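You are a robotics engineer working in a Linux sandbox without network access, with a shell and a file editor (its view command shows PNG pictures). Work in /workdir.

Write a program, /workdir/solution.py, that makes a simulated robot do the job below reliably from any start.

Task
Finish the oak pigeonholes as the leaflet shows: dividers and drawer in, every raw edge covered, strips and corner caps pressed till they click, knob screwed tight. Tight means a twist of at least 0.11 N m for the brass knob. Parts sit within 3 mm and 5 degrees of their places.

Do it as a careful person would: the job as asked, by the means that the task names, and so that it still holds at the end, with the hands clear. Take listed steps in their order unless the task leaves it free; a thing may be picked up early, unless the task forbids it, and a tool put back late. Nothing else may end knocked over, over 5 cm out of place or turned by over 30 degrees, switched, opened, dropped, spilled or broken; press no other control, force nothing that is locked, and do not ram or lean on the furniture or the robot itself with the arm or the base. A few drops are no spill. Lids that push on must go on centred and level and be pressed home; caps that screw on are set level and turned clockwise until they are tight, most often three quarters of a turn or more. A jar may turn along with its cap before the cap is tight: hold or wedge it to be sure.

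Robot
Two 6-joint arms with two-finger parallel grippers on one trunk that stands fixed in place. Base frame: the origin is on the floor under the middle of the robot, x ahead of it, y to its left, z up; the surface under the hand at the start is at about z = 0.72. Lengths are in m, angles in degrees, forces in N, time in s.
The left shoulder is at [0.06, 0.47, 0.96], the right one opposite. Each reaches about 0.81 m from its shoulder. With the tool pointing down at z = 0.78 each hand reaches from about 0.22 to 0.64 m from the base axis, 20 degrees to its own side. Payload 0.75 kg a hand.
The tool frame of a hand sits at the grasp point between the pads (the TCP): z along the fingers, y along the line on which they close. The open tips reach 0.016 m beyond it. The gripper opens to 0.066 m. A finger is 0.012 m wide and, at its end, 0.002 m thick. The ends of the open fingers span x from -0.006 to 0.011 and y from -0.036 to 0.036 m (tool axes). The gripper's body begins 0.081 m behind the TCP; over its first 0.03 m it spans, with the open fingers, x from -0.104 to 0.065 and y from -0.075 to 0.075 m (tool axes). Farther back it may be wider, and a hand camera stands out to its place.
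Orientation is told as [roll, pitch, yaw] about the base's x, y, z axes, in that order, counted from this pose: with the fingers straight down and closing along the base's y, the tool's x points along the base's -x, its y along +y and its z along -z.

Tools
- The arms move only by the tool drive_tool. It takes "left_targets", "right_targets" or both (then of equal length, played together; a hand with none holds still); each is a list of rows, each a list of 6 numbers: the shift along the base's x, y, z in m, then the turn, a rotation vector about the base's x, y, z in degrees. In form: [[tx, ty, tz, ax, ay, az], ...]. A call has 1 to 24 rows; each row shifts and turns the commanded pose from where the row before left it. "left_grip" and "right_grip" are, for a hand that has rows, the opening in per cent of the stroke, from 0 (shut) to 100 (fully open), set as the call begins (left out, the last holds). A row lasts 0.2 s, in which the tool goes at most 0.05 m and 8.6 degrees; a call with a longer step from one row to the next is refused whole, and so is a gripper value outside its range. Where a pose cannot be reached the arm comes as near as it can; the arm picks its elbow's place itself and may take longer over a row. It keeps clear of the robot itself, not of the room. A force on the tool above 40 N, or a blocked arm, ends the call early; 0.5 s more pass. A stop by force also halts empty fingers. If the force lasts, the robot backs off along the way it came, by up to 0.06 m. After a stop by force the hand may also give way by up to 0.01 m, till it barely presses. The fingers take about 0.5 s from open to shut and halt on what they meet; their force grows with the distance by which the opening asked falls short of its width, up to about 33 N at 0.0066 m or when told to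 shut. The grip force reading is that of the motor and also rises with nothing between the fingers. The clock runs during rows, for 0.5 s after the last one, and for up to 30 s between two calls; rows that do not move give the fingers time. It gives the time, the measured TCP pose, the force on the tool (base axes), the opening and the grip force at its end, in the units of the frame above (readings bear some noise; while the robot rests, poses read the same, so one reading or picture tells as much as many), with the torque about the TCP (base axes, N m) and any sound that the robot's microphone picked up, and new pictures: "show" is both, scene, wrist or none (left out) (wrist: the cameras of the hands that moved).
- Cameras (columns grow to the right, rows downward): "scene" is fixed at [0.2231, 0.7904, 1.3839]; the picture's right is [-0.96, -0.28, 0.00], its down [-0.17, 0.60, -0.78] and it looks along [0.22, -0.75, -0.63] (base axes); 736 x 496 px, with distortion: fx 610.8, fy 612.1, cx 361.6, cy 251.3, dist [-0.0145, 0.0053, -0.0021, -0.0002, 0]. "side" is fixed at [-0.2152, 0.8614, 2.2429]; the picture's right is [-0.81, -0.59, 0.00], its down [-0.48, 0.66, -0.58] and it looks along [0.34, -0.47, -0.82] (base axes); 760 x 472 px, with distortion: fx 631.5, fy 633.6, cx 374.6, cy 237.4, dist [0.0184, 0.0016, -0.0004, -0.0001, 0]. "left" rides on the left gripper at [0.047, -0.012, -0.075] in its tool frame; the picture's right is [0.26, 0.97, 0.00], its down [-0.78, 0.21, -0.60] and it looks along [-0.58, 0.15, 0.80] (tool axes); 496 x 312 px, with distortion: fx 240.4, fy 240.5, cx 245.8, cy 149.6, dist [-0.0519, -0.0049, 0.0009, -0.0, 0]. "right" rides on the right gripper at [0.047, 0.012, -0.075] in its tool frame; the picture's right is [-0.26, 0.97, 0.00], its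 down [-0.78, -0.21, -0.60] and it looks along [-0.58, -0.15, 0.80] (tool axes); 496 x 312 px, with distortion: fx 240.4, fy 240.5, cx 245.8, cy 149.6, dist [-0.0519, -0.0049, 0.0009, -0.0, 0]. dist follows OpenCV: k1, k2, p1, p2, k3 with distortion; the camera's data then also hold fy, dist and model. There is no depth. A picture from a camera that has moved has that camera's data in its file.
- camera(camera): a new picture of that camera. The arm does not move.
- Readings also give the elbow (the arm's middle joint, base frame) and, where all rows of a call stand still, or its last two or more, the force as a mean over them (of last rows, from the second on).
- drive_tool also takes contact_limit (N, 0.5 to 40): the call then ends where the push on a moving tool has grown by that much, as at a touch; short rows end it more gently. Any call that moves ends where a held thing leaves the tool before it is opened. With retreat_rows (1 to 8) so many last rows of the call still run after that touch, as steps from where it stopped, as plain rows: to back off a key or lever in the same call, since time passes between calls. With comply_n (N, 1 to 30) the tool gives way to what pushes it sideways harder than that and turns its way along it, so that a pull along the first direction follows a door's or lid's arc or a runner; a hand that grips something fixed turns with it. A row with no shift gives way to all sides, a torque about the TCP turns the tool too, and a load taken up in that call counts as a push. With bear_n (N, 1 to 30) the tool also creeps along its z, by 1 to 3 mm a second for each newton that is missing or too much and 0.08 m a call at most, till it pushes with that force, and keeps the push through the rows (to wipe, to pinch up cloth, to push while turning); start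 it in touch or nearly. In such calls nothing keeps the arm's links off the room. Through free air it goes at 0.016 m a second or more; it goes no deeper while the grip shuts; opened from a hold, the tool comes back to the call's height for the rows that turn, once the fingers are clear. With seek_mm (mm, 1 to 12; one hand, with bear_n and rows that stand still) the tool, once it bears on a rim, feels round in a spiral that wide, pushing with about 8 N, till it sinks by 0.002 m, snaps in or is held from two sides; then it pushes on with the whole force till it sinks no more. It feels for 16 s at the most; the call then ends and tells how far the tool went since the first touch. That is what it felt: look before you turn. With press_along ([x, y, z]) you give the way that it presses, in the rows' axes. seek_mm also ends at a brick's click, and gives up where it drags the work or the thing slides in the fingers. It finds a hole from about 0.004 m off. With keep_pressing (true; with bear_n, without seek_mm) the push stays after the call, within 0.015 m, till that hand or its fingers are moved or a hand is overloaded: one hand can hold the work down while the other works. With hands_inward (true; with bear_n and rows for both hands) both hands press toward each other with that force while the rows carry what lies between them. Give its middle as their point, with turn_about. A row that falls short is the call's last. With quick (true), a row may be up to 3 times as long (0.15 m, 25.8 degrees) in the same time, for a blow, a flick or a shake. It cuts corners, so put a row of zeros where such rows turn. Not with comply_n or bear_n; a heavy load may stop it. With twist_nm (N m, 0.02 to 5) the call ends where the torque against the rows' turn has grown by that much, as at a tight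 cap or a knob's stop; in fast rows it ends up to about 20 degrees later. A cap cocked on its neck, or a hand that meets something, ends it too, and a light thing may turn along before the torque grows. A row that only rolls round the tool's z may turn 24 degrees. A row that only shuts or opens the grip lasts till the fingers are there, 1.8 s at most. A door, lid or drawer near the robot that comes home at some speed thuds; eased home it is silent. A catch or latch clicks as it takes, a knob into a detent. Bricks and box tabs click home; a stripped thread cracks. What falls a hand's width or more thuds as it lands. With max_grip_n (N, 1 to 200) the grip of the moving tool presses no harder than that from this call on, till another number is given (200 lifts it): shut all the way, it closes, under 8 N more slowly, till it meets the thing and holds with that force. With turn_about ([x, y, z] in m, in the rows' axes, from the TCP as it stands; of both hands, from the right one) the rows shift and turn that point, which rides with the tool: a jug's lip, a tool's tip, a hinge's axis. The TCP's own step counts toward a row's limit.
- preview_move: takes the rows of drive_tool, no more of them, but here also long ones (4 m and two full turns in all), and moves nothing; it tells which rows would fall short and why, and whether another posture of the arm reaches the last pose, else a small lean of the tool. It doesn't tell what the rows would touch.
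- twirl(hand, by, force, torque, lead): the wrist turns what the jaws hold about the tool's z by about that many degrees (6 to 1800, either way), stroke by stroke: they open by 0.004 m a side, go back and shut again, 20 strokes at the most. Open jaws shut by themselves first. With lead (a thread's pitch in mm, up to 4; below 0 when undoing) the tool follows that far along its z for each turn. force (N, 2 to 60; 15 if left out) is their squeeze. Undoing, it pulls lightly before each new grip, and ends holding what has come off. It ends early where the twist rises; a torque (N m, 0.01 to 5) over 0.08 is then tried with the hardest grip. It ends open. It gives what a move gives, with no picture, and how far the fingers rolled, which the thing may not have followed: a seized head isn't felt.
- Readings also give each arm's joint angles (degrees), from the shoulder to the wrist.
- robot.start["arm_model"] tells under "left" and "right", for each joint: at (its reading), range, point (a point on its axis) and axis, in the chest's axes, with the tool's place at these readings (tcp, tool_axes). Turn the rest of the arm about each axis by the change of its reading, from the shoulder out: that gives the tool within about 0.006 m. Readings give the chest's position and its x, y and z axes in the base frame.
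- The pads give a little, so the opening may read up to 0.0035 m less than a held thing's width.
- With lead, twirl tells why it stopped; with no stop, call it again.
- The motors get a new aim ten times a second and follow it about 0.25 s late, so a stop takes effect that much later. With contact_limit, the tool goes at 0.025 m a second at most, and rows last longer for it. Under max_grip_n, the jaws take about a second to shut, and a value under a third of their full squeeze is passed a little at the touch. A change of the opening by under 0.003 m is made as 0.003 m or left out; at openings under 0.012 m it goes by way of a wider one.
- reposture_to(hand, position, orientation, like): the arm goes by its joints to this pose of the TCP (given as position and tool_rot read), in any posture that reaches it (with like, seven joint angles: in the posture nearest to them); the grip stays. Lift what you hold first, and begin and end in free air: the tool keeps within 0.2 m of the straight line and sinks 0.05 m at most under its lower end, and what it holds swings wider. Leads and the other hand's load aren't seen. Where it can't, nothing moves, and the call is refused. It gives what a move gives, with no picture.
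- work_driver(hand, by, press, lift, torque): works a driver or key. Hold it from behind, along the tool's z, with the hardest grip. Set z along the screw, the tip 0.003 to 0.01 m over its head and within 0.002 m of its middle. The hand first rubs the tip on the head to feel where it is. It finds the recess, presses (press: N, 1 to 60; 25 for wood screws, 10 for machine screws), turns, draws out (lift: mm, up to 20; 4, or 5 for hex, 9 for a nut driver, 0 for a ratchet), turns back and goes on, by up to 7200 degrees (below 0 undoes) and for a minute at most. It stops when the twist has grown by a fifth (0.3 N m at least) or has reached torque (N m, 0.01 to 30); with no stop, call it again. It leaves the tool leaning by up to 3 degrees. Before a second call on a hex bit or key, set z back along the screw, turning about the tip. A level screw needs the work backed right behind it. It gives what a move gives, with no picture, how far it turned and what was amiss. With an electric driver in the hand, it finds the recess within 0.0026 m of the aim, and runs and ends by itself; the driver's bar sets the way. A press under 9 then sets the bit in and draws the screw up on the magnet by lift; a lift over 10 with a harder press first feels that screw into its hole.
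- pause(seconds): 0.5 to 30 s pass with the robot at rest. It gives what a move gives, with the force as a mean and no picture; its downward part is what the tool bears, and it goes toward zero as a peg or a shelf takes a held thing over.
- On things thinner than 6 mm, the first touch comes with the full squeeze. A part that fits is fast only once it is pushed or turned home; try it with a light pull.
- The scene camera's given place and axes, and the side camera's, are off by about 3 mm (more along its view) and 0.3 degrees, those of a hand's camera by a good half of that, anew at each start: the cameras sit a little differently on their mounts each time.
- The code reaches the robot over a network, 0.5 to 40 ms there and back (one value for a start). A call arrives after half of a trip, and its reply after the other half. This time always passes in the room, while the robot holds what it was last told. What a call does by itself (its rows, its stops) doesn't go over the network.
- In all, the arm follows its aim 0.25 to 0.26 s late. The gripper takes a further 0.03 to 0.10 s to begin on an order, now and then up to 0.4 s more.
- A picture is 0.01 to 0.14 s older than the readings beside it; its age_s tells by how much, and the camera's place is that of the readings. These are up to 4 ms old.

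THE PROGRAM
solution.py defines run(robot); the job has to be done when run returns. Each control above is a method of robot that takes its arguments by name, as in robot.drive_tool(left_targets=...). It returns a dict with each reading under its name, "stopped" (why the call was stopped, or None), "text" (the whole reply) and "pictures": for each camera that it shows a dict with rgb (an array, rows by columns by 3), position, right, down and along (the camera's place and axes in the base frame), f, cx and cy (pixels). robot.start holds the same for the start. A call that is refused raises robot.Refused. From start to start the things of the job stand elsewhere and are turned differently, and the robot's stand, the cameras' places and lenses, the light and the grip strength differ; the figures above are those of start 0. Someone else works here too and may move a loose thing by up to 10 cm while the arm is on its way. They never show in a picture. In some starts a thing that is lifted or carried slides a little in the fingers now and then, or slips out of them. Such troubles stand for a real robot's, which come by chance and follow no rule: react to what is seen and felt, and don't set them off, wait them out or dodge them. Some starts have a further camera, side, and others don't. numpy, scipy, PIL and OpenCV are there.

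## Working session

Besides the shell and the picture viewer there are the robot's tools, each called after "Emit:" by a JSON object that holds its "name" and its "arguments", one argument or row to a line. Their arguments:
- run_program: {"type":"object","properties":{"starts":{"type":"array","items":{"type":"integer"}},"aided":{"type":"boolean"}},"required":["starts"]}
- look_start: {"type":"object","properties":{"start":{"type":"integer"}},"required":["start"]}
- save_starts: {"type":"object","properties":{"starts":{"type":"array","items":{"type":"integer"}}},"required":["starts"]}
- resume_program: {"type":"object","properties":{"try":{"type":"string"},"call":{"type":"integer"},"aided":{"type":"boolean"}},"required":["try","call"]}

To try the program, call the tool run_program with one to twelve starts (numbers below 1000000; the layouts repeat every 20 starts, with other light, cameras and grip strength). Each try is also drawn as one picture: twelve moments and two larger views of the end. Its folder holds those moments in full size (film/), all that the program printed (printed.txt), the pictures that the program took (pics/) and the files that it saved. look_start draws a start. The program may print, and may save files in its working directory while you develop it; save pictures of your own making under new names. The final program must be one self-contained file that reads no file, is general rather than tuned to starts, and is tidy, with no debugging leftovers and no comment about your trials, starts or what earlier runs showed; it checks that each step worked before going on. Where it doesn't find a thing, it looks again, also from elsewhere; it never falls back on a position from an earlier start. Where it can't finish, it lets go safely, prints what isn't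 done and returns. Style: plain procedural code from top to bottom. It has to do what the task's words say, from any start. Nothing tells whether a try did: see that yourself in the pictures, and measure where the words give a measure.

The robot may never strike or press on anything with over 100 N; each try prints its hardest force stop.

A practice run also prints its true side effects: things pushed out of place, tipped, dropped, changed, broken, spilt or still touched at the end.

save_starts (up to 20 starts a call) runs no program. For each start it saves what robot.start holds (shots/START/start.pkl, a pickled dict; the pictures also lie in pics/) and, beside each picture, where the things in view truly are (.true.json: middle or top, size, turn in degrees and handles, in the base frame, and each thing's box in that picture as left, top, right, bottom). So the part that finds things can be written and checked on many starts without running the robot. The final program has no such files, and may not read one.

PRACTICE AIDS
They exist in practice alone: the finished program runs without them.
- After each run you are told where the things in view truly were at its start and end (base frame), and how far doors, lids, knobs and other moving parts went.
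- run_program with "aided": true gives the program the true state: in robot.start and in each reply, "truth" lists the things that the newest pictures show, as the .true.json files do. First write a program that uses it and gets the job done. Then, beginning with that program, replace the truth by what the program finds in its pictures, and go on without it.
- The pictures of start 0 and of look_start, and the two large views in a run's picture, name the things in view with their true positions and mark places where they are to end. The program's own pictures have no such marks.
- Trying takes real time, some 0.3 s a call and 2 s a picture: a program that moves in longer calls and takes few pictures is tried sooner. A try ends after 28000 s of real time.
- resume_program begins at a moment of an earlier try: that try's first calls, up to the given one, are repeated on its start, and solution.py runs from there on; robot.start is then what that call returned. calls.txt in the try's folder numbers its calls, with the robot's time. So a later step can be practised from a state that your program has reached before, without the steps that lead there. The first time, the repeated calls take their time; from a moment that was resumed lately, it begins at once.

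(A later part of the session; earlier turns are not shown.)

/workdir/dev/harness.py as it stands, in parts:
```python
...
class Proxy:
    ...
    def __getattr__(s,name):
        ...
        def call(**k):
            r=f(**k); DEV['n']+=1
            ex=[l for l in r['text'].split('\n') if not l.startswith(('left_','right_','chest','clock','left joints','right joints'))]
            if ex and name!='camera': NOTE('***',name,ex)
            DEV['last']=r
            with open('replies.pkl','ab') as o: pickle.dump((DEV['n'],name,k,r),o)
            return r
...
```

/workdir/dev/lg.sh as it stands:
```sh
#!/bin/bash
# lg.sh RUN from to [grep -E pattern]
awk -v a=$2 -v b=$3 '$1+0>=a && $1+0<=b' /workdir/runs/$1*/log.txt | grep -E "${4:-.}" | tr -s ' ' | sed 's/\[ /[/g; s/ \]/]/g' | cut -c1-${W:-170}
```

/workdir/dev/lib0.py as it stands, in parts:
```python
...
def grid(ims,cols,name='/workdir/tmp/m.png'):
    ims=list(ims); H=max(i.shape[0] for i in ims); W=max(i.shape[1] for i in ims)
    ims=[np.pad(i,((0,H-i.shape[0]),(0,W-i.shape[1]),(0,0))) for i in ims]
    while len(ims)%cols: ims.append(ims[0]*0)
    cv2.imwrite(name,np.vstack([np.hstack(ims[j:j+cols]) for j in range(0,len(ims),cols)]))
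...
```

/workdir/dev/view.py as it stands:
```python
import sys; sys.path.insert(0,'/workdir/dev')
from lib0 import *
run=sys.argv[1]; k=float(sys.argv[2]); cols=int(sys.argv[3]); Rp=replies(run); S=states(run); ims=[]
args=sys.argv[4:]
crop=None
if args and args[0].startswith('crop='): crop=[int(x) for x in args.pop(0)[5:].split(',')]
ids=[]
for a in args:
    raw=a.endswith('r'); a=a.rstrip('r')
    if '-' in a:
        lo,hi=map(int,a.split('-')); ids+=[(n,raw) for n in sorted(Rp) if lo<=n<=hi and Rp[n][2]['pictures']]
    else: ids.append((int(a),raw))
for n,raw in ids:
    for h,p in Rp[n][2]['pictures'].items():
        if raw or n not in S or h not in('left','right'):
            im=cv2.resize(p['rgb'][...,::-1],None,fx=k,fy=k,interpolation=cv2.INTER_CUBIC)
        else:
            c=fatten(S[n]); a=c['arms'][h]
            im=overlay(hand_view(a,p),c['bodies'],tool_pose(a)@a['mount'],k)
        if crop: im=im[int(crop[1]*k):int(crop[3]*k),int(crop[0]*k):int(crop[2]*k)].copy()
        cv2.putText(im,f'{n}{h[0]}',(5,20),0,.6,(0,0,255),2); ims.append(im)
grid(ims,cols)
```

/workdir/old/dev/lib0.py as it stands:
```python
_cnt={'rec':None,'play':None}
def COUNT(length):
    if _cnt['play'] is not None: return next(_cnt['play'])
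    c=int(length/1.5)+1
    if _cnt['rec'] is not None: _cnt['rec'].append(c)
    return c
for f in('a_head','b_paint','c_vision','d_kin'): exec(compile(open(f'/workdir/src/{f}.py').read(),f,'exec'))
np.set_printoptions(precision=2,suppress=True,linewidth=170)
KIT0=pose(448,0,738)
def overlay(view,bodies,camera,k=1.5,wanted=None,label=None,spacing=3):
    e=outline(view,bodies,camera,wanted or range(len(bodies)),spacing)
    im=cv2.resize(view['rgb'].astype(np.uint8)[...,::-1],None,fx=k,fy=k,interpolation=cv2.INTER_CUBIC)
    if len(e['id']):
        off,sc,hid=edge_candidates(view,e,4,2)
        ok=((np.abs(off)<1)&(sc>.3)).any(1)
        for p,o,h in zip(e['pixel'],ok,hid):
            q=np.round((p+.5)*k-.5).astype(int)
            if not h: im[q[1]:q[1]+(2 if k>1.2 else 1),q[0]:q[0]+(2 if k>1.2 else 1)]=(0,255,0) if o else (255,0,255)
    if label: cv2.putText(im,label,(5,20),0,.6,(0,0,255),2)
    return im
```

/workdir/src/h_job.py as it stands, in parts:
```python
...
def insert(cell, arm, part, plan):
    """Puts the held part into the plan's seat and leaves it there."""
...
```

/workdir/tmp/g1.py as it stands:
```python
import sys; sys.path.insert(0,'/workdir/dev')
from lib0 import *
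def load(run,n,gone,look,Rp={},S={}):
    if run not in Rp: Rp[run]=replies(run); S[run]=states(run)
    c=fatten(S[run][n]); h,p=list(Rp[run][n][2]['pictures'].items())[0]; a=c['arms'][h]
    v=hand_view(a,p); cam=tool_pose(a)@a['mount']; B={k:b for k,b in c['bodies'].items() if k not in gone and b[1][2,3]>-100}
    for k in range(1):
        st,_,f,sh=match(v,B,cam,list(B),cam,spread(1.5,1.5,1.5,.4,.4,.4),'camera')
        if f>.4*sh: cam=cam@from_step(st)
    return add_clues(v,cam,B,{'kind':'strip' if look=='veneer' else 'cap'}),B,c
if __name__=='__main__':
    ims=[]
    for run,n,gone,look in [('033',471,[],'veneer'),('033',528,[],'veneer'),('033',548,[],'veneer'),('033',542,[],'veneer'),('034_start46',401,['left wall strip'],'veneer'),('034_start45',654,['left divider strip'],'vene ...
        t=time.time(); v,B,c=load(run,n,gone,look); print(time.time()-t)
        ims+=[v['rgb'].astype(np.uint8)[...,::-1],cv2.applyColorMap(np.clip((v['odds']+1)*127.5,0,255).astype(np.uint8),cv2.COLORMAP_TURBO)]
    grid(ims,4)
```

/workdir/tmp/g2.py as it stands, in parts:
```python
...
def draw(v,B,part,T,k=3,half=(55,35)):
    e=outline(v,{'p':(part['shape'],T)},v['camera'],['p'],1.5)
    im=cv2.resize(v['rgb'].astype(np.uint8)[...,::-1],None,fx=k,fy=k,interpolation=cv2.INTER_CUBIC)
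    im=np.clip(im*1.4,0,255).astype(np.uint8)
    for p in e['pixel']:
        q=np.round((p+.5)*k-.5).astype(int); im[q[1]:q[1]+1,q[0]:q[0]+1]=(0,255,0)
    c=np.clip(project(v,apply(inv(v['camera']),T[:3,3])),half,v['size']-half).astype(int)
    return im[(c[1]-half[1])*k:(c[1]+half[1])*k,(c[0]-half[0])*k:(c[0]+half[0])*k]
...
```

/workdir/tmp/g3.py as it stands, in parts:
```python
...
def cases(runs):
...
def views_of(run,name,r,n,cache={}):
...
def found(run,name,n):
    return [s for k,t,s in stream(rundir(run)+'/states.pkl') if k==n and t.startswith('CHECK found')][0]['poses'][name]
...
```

```bash
cd /workdir; sed -i "s/'left joints','right joints'))/'left joints','right joints','stops so far'))/" dev/harness.py; for s in 56 57 58 62 63 64 65; do echo "=== $s"; W=130 dev/lg.sh 038_start$s 0 400 "PLAN|meet|taken|grip|CHECK [fO][aK]|thud|stopped|reach|dragged|fallen|SLID|NATURAL" | sed 's/clock.*//'; done; grep -a "stopped in" runs/038_start6[14]/log.txt | cut -c1-330; grep -a "out of reach" runs/038_start55/log.txt | head -3 | cut -c1-400
```

```text
=== 56
18 grip far left cap 14.4 of 16 [-0.23 0.84 0.19 -0.01 0.12 -0.01]
41 fallen far left cap [-76.23 296.32 -18.] [-45.7 89.99 -8.73] None 5
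61 fallen far left cap [-75.89 216.05 -0.77] [176.9 0.08 179.97] 0.7 5
61 PLAN far left cap ('left', 0, -15, 0, 2) ('right', 7.7, 270, 0, 0, 180) False
73 grip far left cap 14.4 of 16.0 [-0.15 -0.74 1.99 -0.27 -0.05 0.38]
76 meet 2.28 [-60. 0. 210. 61.17 -63.1 52.6]
85 taken over 14.4 [-0.69 0.04 -0.37 -0.02 0.12 0.03]
102 == CHECK OK far left cap 
102 == CHECK failed left upright strip 
118 grip left divider strip 10.8 of 12 [-0.78 -0.3 -1.68 0.19 0.17 -0.]
121 *** drive_tool ['heard: thud']
138 fallen left divider strip [110.2 -344.9 5.79] [-176.4 -0.43 -89.46] 0.54 5
138 PLAN left divider strip ('right', 270, 0, -20, -4) ('left', 6.4, 180, 10, -3, 0) True
146 grip left divider strip 6.9 of 8.0 [-0.39 0.11 -0.75 0.11 -0.01 -0.08]
149 meet 1.61 [-60. 0. 250. -25.83 -68.06 -9.9]
160 taken over 10.8 [0.11 0.42 0.05 0.04 -0.37 -0.06]
185 == CHECK OK left divider strip 
=== 57
18 grip far right cap 14.4 of 16 [-0.14 -0.35 0.14 -0.16 0.06 -0.18]
21 *** drive_tool ['heard: thud']
42 fallen far right cap [-105.15 408.77 -0.66] [-95.5 -0.05 -179.11] 0.55 5
42 PLAN far right cap ('left', 90, 0, 0, 2) ('right', 7.7, 0, 15, 0, 0) True
50 grip far right cap 14.4 of 16.0 [0.21 1.57 -0.12 -0.03 0.01 -0.01]
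53 meet 2.75 [-60. 0. 250. 87.89 34.64 -4.3]
65 taken over 14.4 [0. 0.66 0.16 -0.3 -0.27 -0.07]
83 == CHECK OK far right cap 
92 grip knob 23.2 of 24 [0.88 -0.46 -0.12 0.15 0.13 -0.1]
95 *** drive_tool ['heard: thud']
116 fallen knob [-62.17 203.28 1.13] [170.84 7.74 -177.43] 0.69 5
116 PLAN knob ('left', 0, -30, 0, 2) ('right', 9, 90, 0, 0, 315) True
124 grip knob 23.4 of 24.0 [0.16 -2.37 0.44 -0.39 -0.09 0.08]
127 meet 2.53 [-60. 0. 250. 9.79 -91.58 117.63]
136 taken over 23.6 [0.82 0.83 -0.59 0.01 -0.13 -0.1]
153 == CHECK OK knob 
153 == CHECK failed right upright strip 
=== 58
18 grip near right cap 14.6 of 16 [-0.46 0.58 -1.43 -0.14 0.3 0.12]
21 *** drive_tool ['heard: thud']
42 fallen near right cap [-95.65 358.6 7.17] [-70.6 87.3 -175.75] 0.66 5
42 PLAN near right cap ('left', 7.7, 0, 45, 0, 270) ('left', 7.7, 0, 45, 0, 270) True
51 grip near right cap 14.6 of 16 [1.14 -0.03 -0.29 -0.16 -0.08 -0.3]
67 == CHECK OK near right cap 
78 grip middle divider strip 10.9 of 12 [0.3 0.37 -1.23 -0.07 -0. 0.15]
98 fallen middle divider strip [117.5 -392.98 0.08] [8.07 0.27 179.69] 0.73 5
98 PLAN middle divider strip ('right', 180, 0, 20, 3.8) ('left', 6.4, 0, 10, 0, 180) True
107 grip middle divider strip 10.9 of 12.0 [0.2 -0.5 0.48 -0.1 -0.11 -0.11]
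110 meet 1.2 [-60. 0. 210. -93.54 25.22 45.52]
121 taken over 10.9 [-0.45 -0.77 0.72 0.23 -0.04 0.15]
147 == CHECK OK middle divider strip 
147 == CHECK failed right wall strip 
=== 62
18 grip far left cap 14.4 of 16 [-0.63 0.31 -0.64 -0.16 0.01 -0.18]
21 *** drive_tool ['heard: thud']
42 fallen far left cap [-90.43 269.31 7.28] [1.11 89.18 108.54] 0.62 5
42 PLAN DRAG far left cap left (array([-1., 35., 0.]), array([84., 271., -32., 2., -8., 30.]))
50 dragged [-5.51 3.47 -5.73 0.84 1.23 0.05] [3.2, -2.7, -3.9]
72 fallen far left cap [-90.78 277.02 11.] [-104.92 61.2 1.81] 0.64 5
72 PLAN far left cap ('left', 7.7, 0, 50, 0, 0) ('left', 7.7, 0, 50, 0, 0) True
79 PLAN far left cap ('left', 7.7, 0, 50, 0, 0) ('left', 7.7, 0, 50, 0, 0) True
85 PLAN far left cap ('left', 7.7, 0, 50, 0, 0) ('left', 7.7, 0, 50, 0, 0) True
91 PLAN far left cap ('left', 7.7, 0, 50, 0, 0) ('left', 7.7, 0, 50, 0, 0) True
97 PLAN far left cap ('left', 7.7, 0, 50, 0, 0) ('left', 7.7, 0, 50, 0, 0) True
103 == CHECK failed far left cap 
109 == CHECK failed left upright strip 
123 grip knob 22.9 of 24 [0.25 -0.09 -0.58 0.01 -0.05 0.3]
147 fallen knob [-143.63 163.99 0.54] [-178.44 -0.69 177.26] 0.64 5
147 PLAN knob ('left', 45, 0, 0, 2) ('right', 9, 135, 0, 0, 270) True
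155 grip knob 23.3 of 24.0 [-0.37 -0.03 -0.51 -0.07 0.1 0.01]
158 meet 3.1 [-60. 0. 250. 64.57 -98.7 96.48]
169 taken over 23.3 [0.34 0.4 0.53 -0.07 -0.03 0.14]
185 == CHECK OK knob 
=== 63
18 grip left divider strip 10.9 of 12 [-0.42 0.22 0.08 -0.17 0.11 0.11]
21 *** drive_tool ['heard: thud']
38 fallen left divider strip [112.3 -343.13 0.29] [179.52 -0.01 -179.94] 0.67 5
38 PLAN left divider strip ('right', 0, 0, -20, -4) ('left', 6.4, 0, 10, 0, 180) True
48 grip left divider strip 2.8 of 4.0 [-1.33 -0.71 -0.56 -0.25 -0.09 0.14]
51 meet 5.22 [-60. 0. 210. -54.4 93.92 89.69]
62 taken over 10.8 [0.17 1.1 0.87 0.03 -0.34 0.01]
88 == CHECK OK left divider strip 
88 == CHECK failed right upright strip 
103 grip far right cap 14.4 of 16 [0.65 -0.64 -0.05 -0.03 -0.11 0.47]
106 *** drive_tool ['heard: thud']
127 fallen far right cap [-114.3 378.27 17.95] [-6.83 -3.74 -1.89] 0.65 5
127 PLAN far right cap ('left', 7.7, 0, 0, 0, 270) ('left', 7.7, 0, 0, 0, 270) False
137 grip far right cap 14.4 of 16 [-0.5 0.41 -0.18 0.41 0.04 0.04]
151 == CHECK OK far right cap 
=== 64
18 grip near left cap 14.4 of 16 [0.28 -0.11 -0.32 0.11 0.42 0.13]
21 *** drive_tool ['heard: thud']
42 fallen near left cap [-93.66 280.1 -0.67] [-74.37 0.56 -179.72] 0.56 5
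42 PLAN near left cap ('left', 180, -15, 0, 2) ('right', 7.7, 180, 35, 0, 270) True
50 grip near left cap 14.4 of 16.0 [0.52 0.55 -0.77 0.22 -0.03 -0.21]
53 meet 4.28 [-60. 0. 210. 98.22 -75.97 40.44]
63 taken over 20.5 [-0.42 0.38 0.91 0.43 0.17 -0.14]
64 *** drive_tool ['heard: thud']
66 *** drive_tool ['stops so far: 1, the hardest at 44 N', 'stopped in row 4 (left hand): the force on the tool passed its limit a
 raise Trouble(f"the {arm['hand']} hand was stopped: {reply['stopped']}")
<run_path>.Trouble: the left hand was stopped: stopped in row 4 (left hand): the force on the tool passed its limit at 44 N (the r
66 == CHECK failed near left cap 
69 *** drive_tool ['stops so far: 2, the hardest at 47 N', 'stopped in row 5 (left hand): the force on the tool passed its limit a
 raise Trouble(f"the {arm['hand']} hand was stopped: {reply['stopped']}")
<run_path>.Trouble: the left hand was stopped: stopped in row 4 (left hand): the force on the tool passed its limit at 44 N (the r
 try: arm['held']=None; set_grip(cell,arm,50); move(cell,arm,tool_pose(arm)@pose(z=-40)); travel(cell,arm,PARKED[hand])
 raise Trouble(f"the {arm['hand']} hand was stopped: {reply['stopped']}")
<run_path>.Trouble: the left hand was stopped: stopped in row 5 (left hand): the force on the tool passed its limit at 47 N (the r
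=== 65
10 == CHECK failed middle divider strip 
23 grip near strip 14.9 of 16 [0.23 0.13 -0.03 0.4 -0.12 -0.3]
43 fallen near strip [-6.33 -215.77 23.37] [165.28 3.86 -12.12] 0.62 5
43 PLAN near strip ('right', 6.4, 180, 0, 0, 180) ('right', 6.4, 180, 0, 0, 180) True
52 grip near strip 16.1 of 16 [1.16 -0.15 -0.02 0.11 -0.2 -0.51]
71 fallen near strip [-5.94 -208.89 19.23] [-15.11 -3.2 -84.87] 0.66 5
71 PLAN near strip ('right', 90, 0, -36, 5.5) ('left', 6.4, 180, 5, 0, 0) True
80 grip near strip 16.3 of 14.0 [0.09 0.24 0.5 0.15 -0.1 0.23]
99 fallen near strip [-6.24 -209.72 19.37] [165.37 3.44 84.51] 0.67 5
99 PLAN near strip ('right', 90, 0, 36, 5.5) ('left', 6.4, 0, 5, 0, 180) True
108 grip near strip 16.3 of 14.0 [0.43 0.87 0.7 -0.18 0.03 -0.32]
127 fallen near strip [-5.06 -209.87 19.33] [-14.58 -3.28 -83.01] 0.66 5
127 PLAN near strip ('right', 90, 0, -36, 5.5) ('left', 6.4, 180, 5, 0, 0) True
137 grip near strip 16.3 of 14.0 [0.06 1.01 -0.26 0.05 -0.02 0.13]
156 fallen near strip [-5.35 -210.46 19.78] [-14.91 -3.47 -82.36] 0.66 5
156 PLAN near strip ('right', 90, 0, -36, 5.5) ('left', 6.4, 180, 5, 0, 0) True
164 grip near strip 16.3 of 14.0 [0.34 0.69 0.11 0.27 0.16 0.34]
183 fallen near strip [-5.76 -210.22 19.47] [165.15 3.35 83.26] 0.66 5
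183 PLAN near strip ('right', 90, 0, 36, 5.5) ('left', 6.4, 0, 5, 0, 180) True
192 grip near strip 16.3 of 14.0 [-0.65 -0.28 -0.39 -0.06 -0.15 0.14]
211 fallen near strip [-10.19 -218.16 25.08] [165.58 3.39 -11.26] 0.62 5
211 == CHECK failed near strip 
225 grip far left cap 14.4 of 16 [-0.06 0.6 -0.3 0.24 -0. 0.05]
228 *** drive_tool ['heard: thud']
249 fallen far left cap [-108.41 293.95 17.85] [11.51 1.82 0.5] 0.63 5
249 PLAN far left cap ('left', 7.7, 0, 15, 0, 0) ('left', 7.7, 0, 15, 0, 0) True
257 grip far left cap 14.4 of 16 [-0.44 -0.07 -0.51 -0.03 0.09 -0.17]
272 == CHECK OK far left cap 
runs/038_start61/log.txt:68 *** drive_tool ['stops so far: 1, the hardest at 41 N', 'stopped in row 5 (left hand): the force on the tool passed its limit at 41 N (the readings are from after the stop) (hand on the other arm); the commanded pose is now the measured one']
runs/038_start61/log.txt:<run_path>.Trouble: the left hand was stopped: stopped in row 5 (left hand): the force on the tool passed its limit at 41 N (the readings are from after the stop) (hand on the other arm); the commanded pose is now the measured one
runs/038_start64/log.txt:66 *** drive_tool ['stops so far: 1, the hardest at 44 N', 'stopped in row 4 (left hand): the force on the tool passed its limit at 44 N (the readings are from after the stop) (hand on the other arm); the commanded pose is now the measured one']
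runs/038_start64/log.txt:<run_path>.Trouble: the left hand was stopped: stopped in row 4 (left hand): the force on the tool passed its limit at 44 N (the readings are from after the stop) (hand on the other arm); the commanded pose is now the measured one
runs/038_start64/log.txt:69 *** drive_tool ['stops so far: 2, the hardest at 47 N', 'stopped in row 5 (left hand): the force on the tool passed its limit at 47 N (the readings are from after the stop) (hand on the other arm); the commanded pose is now the measured one']
runs/038_start64/log.txt:<run_path>.Trouble: the left hand was stopped: stopped in row 4 (left hand): the force on the tool passed its limit at 44 N (the readings are from after the stop) (hand on the other arm); the commanded pose is now the measured one
runs/038_start64/log.txt:<run_path>.Trouble: the left hand was stopped: stopped in row 5 (left hand): the force on the tool passed its limit at 47 N (the readings are from after the stop) (hand on the other arm); the commanded pose is now the measured one
44 *** drive_tool ["left hand out of reach, approached as far as the arm can: row 2 (row 2: the arm would meet the robot's body; short by 0.011 m and 0.0 degrees)"]
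46 *** drive_tool ["left hand out of reach, approached as far as the arm can: row 1 (row 1: the arm would meet the robot's body; short by 0.011 m and 1.0 degrees)"]
48 *** drive_tool ["left hand out of reach, approached as far as the arm can: row 1 (row 1: the arm would meet the robot's body; short by 0.031 m and 1.0 degrees)"]
```

```bash
cd /workdir; cat tmp/g2.py | head -30; cat > tmp/g5.py <<'E'
import sys; sys.path.insert(0,'/workdir/dev'); sys.path.insert(0,'/workdir/tmp')
from lib0 import *
from g2 import draw
from g3 import cases,views_of,found
ims=[]
for a in sys.argv[2:]:
    run,n=a.split(':'); n=int(n)
    case=[c for c in cases([run]) if c[3]==n][0]
    V,c=views_of(*case); T=found(run,case[1],n); part=c['parts'][case[1]]
    row=[draw(v,None,part,T,int(sys.argv[1]),(60,36) if 'strip' in case[1] else (26,26)) for v in V[-5:]]
    ims+=row+[row[0]*0]*(5-len(row))
grid(ims,5)
E
python3 tmp/g5.py 2 038_start65:43 038_start65:99 038_start59:202 038_start54:41 038_start54:71 038_start62:72 038_start55:153;  W=150 dev/lg.sh 038_start62 72 80
```

```text
import sys; sys.path.insert(0,'/workdir/dev'); sys.path.insert(0,'/workdir/tmp')
from lib0 import *
import lib0
from g1 import load
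lib0.NOTE=lambda *a: print('   ',*a)
def draw(v,B,part,T,k=3,half=(55,35)):
    e=outline(v,{'p':(part['shape'],T)},v['camera'],['p'],1.5)
    im=cv2.resize(v['rgb'].astype(np.uint8)[...,::-1],None,fx=k,fy=k,interpolation=cv2.INTER_CUBIC)
    im=np.clip(im*1.4,0,255).astype(np.uint8)
    for p in e['pixel']:
        q=np.round((p+.5)*k-.5).astype(int); im[q[1]:q[1]+1,q[0]:q[0]+1]=(0,255,0)
    c=np.clip(project(v,apply(inv(v['camera']),T[:3,3])),half,v['size']-half).astype(int)
    return im[(c[1]-half[1])*k:(c[1]+half[1])*k,(c[0]-half[0])*k:(c[0]+half[0])*k]
if __name__=='__main__':
    ims=[]
    for name,ids,c0 in (('left upright strip',(446,448,450,452),(-69,-322)),('right wall strip',(465,467,469,471),(-55,-340)),('left divider strip',(483,485,487,489),(112,-282)),('right divider strip',(503,505,507,509),(110,-360)),('right upright strip',(542,544,546,548),(-54,-104))):
        V=[load('033',n,[],'veneer') for n in ids]; views=[v[0] for v in V]; part=V[0][2]['parts'][name]
        t=time.time(); R,o=rough_pose(views,part,c0,200); print(name,to_step(R),o,time.time()-t)
        T,m=fallen_pose(views,part,R); print('  ->',T[:3,3],Rotation.from_matrix(T[:3,:3]).as_euler('ZYX',degrees=True),m,time.time()-t)
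        ims+=[draw(v,None,part,T) for v in views]
    grid(ims,4)
72 hand left [-0.39 0.29 -0.38 0.1 0.12 0.08] 253 357 
72 fits -0.412:61 -0.408:169 -0.406:170 -0.403:60 -0.403:62 -0.401:59 -0.398:60 -0.398:59
72 fits -0.495:61 -0.495:61 -0.493:61 -0.492:61 -0.492:61 -0.472:171 -0.469:171
72 fits -0.495:61 -0.494:61 -0.494:61
72 fallen far left cap [-90.78 277.02 11.] [-104.92 61.2 1.81] 0.64 5
72 == CHECK found far left cap clock 197.4 real 282 cpu 49
72 PLAN far left cap ('left', 7.7, 0, 50, 0, 0) ('left', 7.7, 0, 50, 0, 0) True
74 move left [1.81 0.11 0.32 -0.14 -0.13 -0.22]
75 hand left [0.38 -0.23 -0.34 -0. -0.04 0.04] 332 374 
75 shows far left cap 0.72
75 see drawer [0.12 0.2 -0.03 -0.07 0. 0.29] 79 110
76 move left [0.53 -0.18 -0.28 -0.27 -0.01 -0.13]
77 hand left [-0.03 0.21 -0.12 0.06 -0.01 0.03] 140 174 
77 shows far left cap 0.75
77 see drawer [-0.19 0.08 -0. -0. 0. 0.07] 32 81
78 move left [-0.56 0.24 -1.58 -0.27 0.32 -0.05]
79 hand left [0.03 -0.23 0.04 0.02 -0.01 -0.04] 650 673 
79 search drawer [-7.44 225.11 92. 0.01 0.06 178.36] 54 65
79 search drawer [-7.48 224.98 91.99 0. -0. -1.53] 62 73
79 search drawer [65.05 96.8 92. -0. 0. 89.62] 12 36
79 search drawer [65.02 96.83 91.99 -0. -0. -90.48] 11 61
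79 search drawer [88.09 268.49 92. 0. -0. -0.22] 13 61
79 search drawer [88.17 268.4 91.99 0.01 -0. -179.96] 15 58
79 search drawer [65.02 107.28 92. 0. -0. 90.09] 10 33
79 search drawer [65.04 106.96 92. 0. 0. -90.02] 11 59
79 search drawer [-41.5 224.75 92. 0.01 0. 88.98] 19 48
79 search drawer [-41.49 224.73 92. -0. 0.01 -90.94] 20 84
79 == CHECK found drawer clock 225.6 real 311 cpu 53
79 PLAN far left cap ('left', 7.7, 0, 50, 0, 0) ('left', 7.7, 0, 50, 0, 0) True
80 move left [-0.33 -1.85 0.68 -0.25 -0.2 0.34]
```

View /workdir/tmp/m.png

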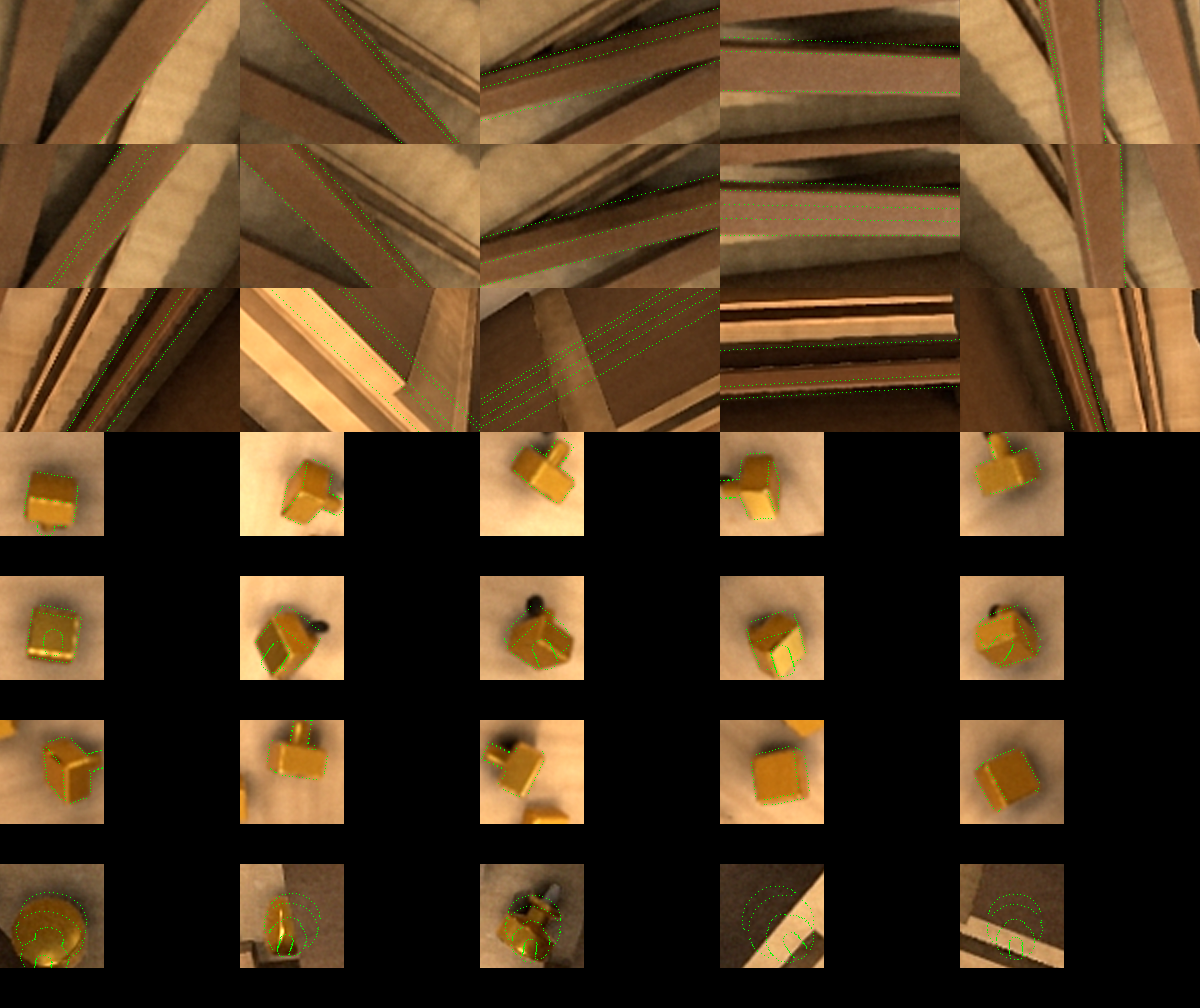

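```bash
cd /workdir; W=170 dev/lg.sh 038_start60 216 240 "held|see|taken|meet|\*\*\*|move"; python3 dev/view.py 038_start60 0.8 3 219-229
```

```text
217 move right [-1.26 -0.83 0.05 -0.03 0.39 0.08]
218 move right [-1.85 -1.13 -1.9 -0.01 0.08 -0.13]
219 held [0.37 0.13 0.34 0.85 -0.01 -0.05] 42 42 | far [0.05 0.04 0.8 0.54 0.09 -0.06] 52 52 
219 meet 0.73 [-130. 90. 210. -49.77 15.03 -27.81]
220 move right [-2.12 0.17 0.6 -0.14 -0.35 0.39]
221 held [0.06 0.3 0.09 0.43 -0.02 0.64] 32 32 | far [-0.69 0.03 1.36 1.03 -1.01 0.4] 37 37 
222 move left [0.39 2.46 -0.12 -0.11 0.04 -0.05]
223 see far strip [0.27 0.65 -0.72 0.22 0.27 0.22] 13 64
224 move left [1.24 0.09 -0.07 0.09 -0.14 0.03]
225 see far strip [0.06 0.43 -0.57 0.18 0.27 -0.04] 10 59
226 move left [2.39 0.46 1.3 -0.11 -0.36 0.46]
228 move left [1.35 0.29 1.07 -0.14 0.06 0.34]
229 move left [1.99 0.44 0.84 -0. 0.1 0.24]
230 taken over 0.0 [1.39 0.87 -0.14 0.14 0.15 0.05]
231 *** drive_tool ['heard: thud, thud']
232 move right [0.67 -0.76 0.2 0.04 -0.29 -0.06]
233 move right [2.48 -0. 0.63 -0.05 0.04 -0.6]
234 held [0.01 -0.09 0.04 -0.1 -0.01 -0.27] 1 16 | far [0.01 -0.05 0.21 -0.03 -0.05 -0.2] 1 16 
235 move left [-6.57 -3.14 -1.7 0.33 0.1 0.02]
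236 held [-0. 0. -0. 0. -0. -0.] 0 24 | far [-0. 0. -0.01 0. -0. -0.] 0 24 
237 move left [-0.66 -0.03 -0.07 0.29 -0.12 0.02]
238 held [0. -0.01 0. -0.01 -0. -0.02] 0 24 | far [0. -0.01 0.05 -0. -0.01 -0.02] 0 24 
239 move left [-0.1 0.2 -1.45 0.08 -0.14 0.05]
```

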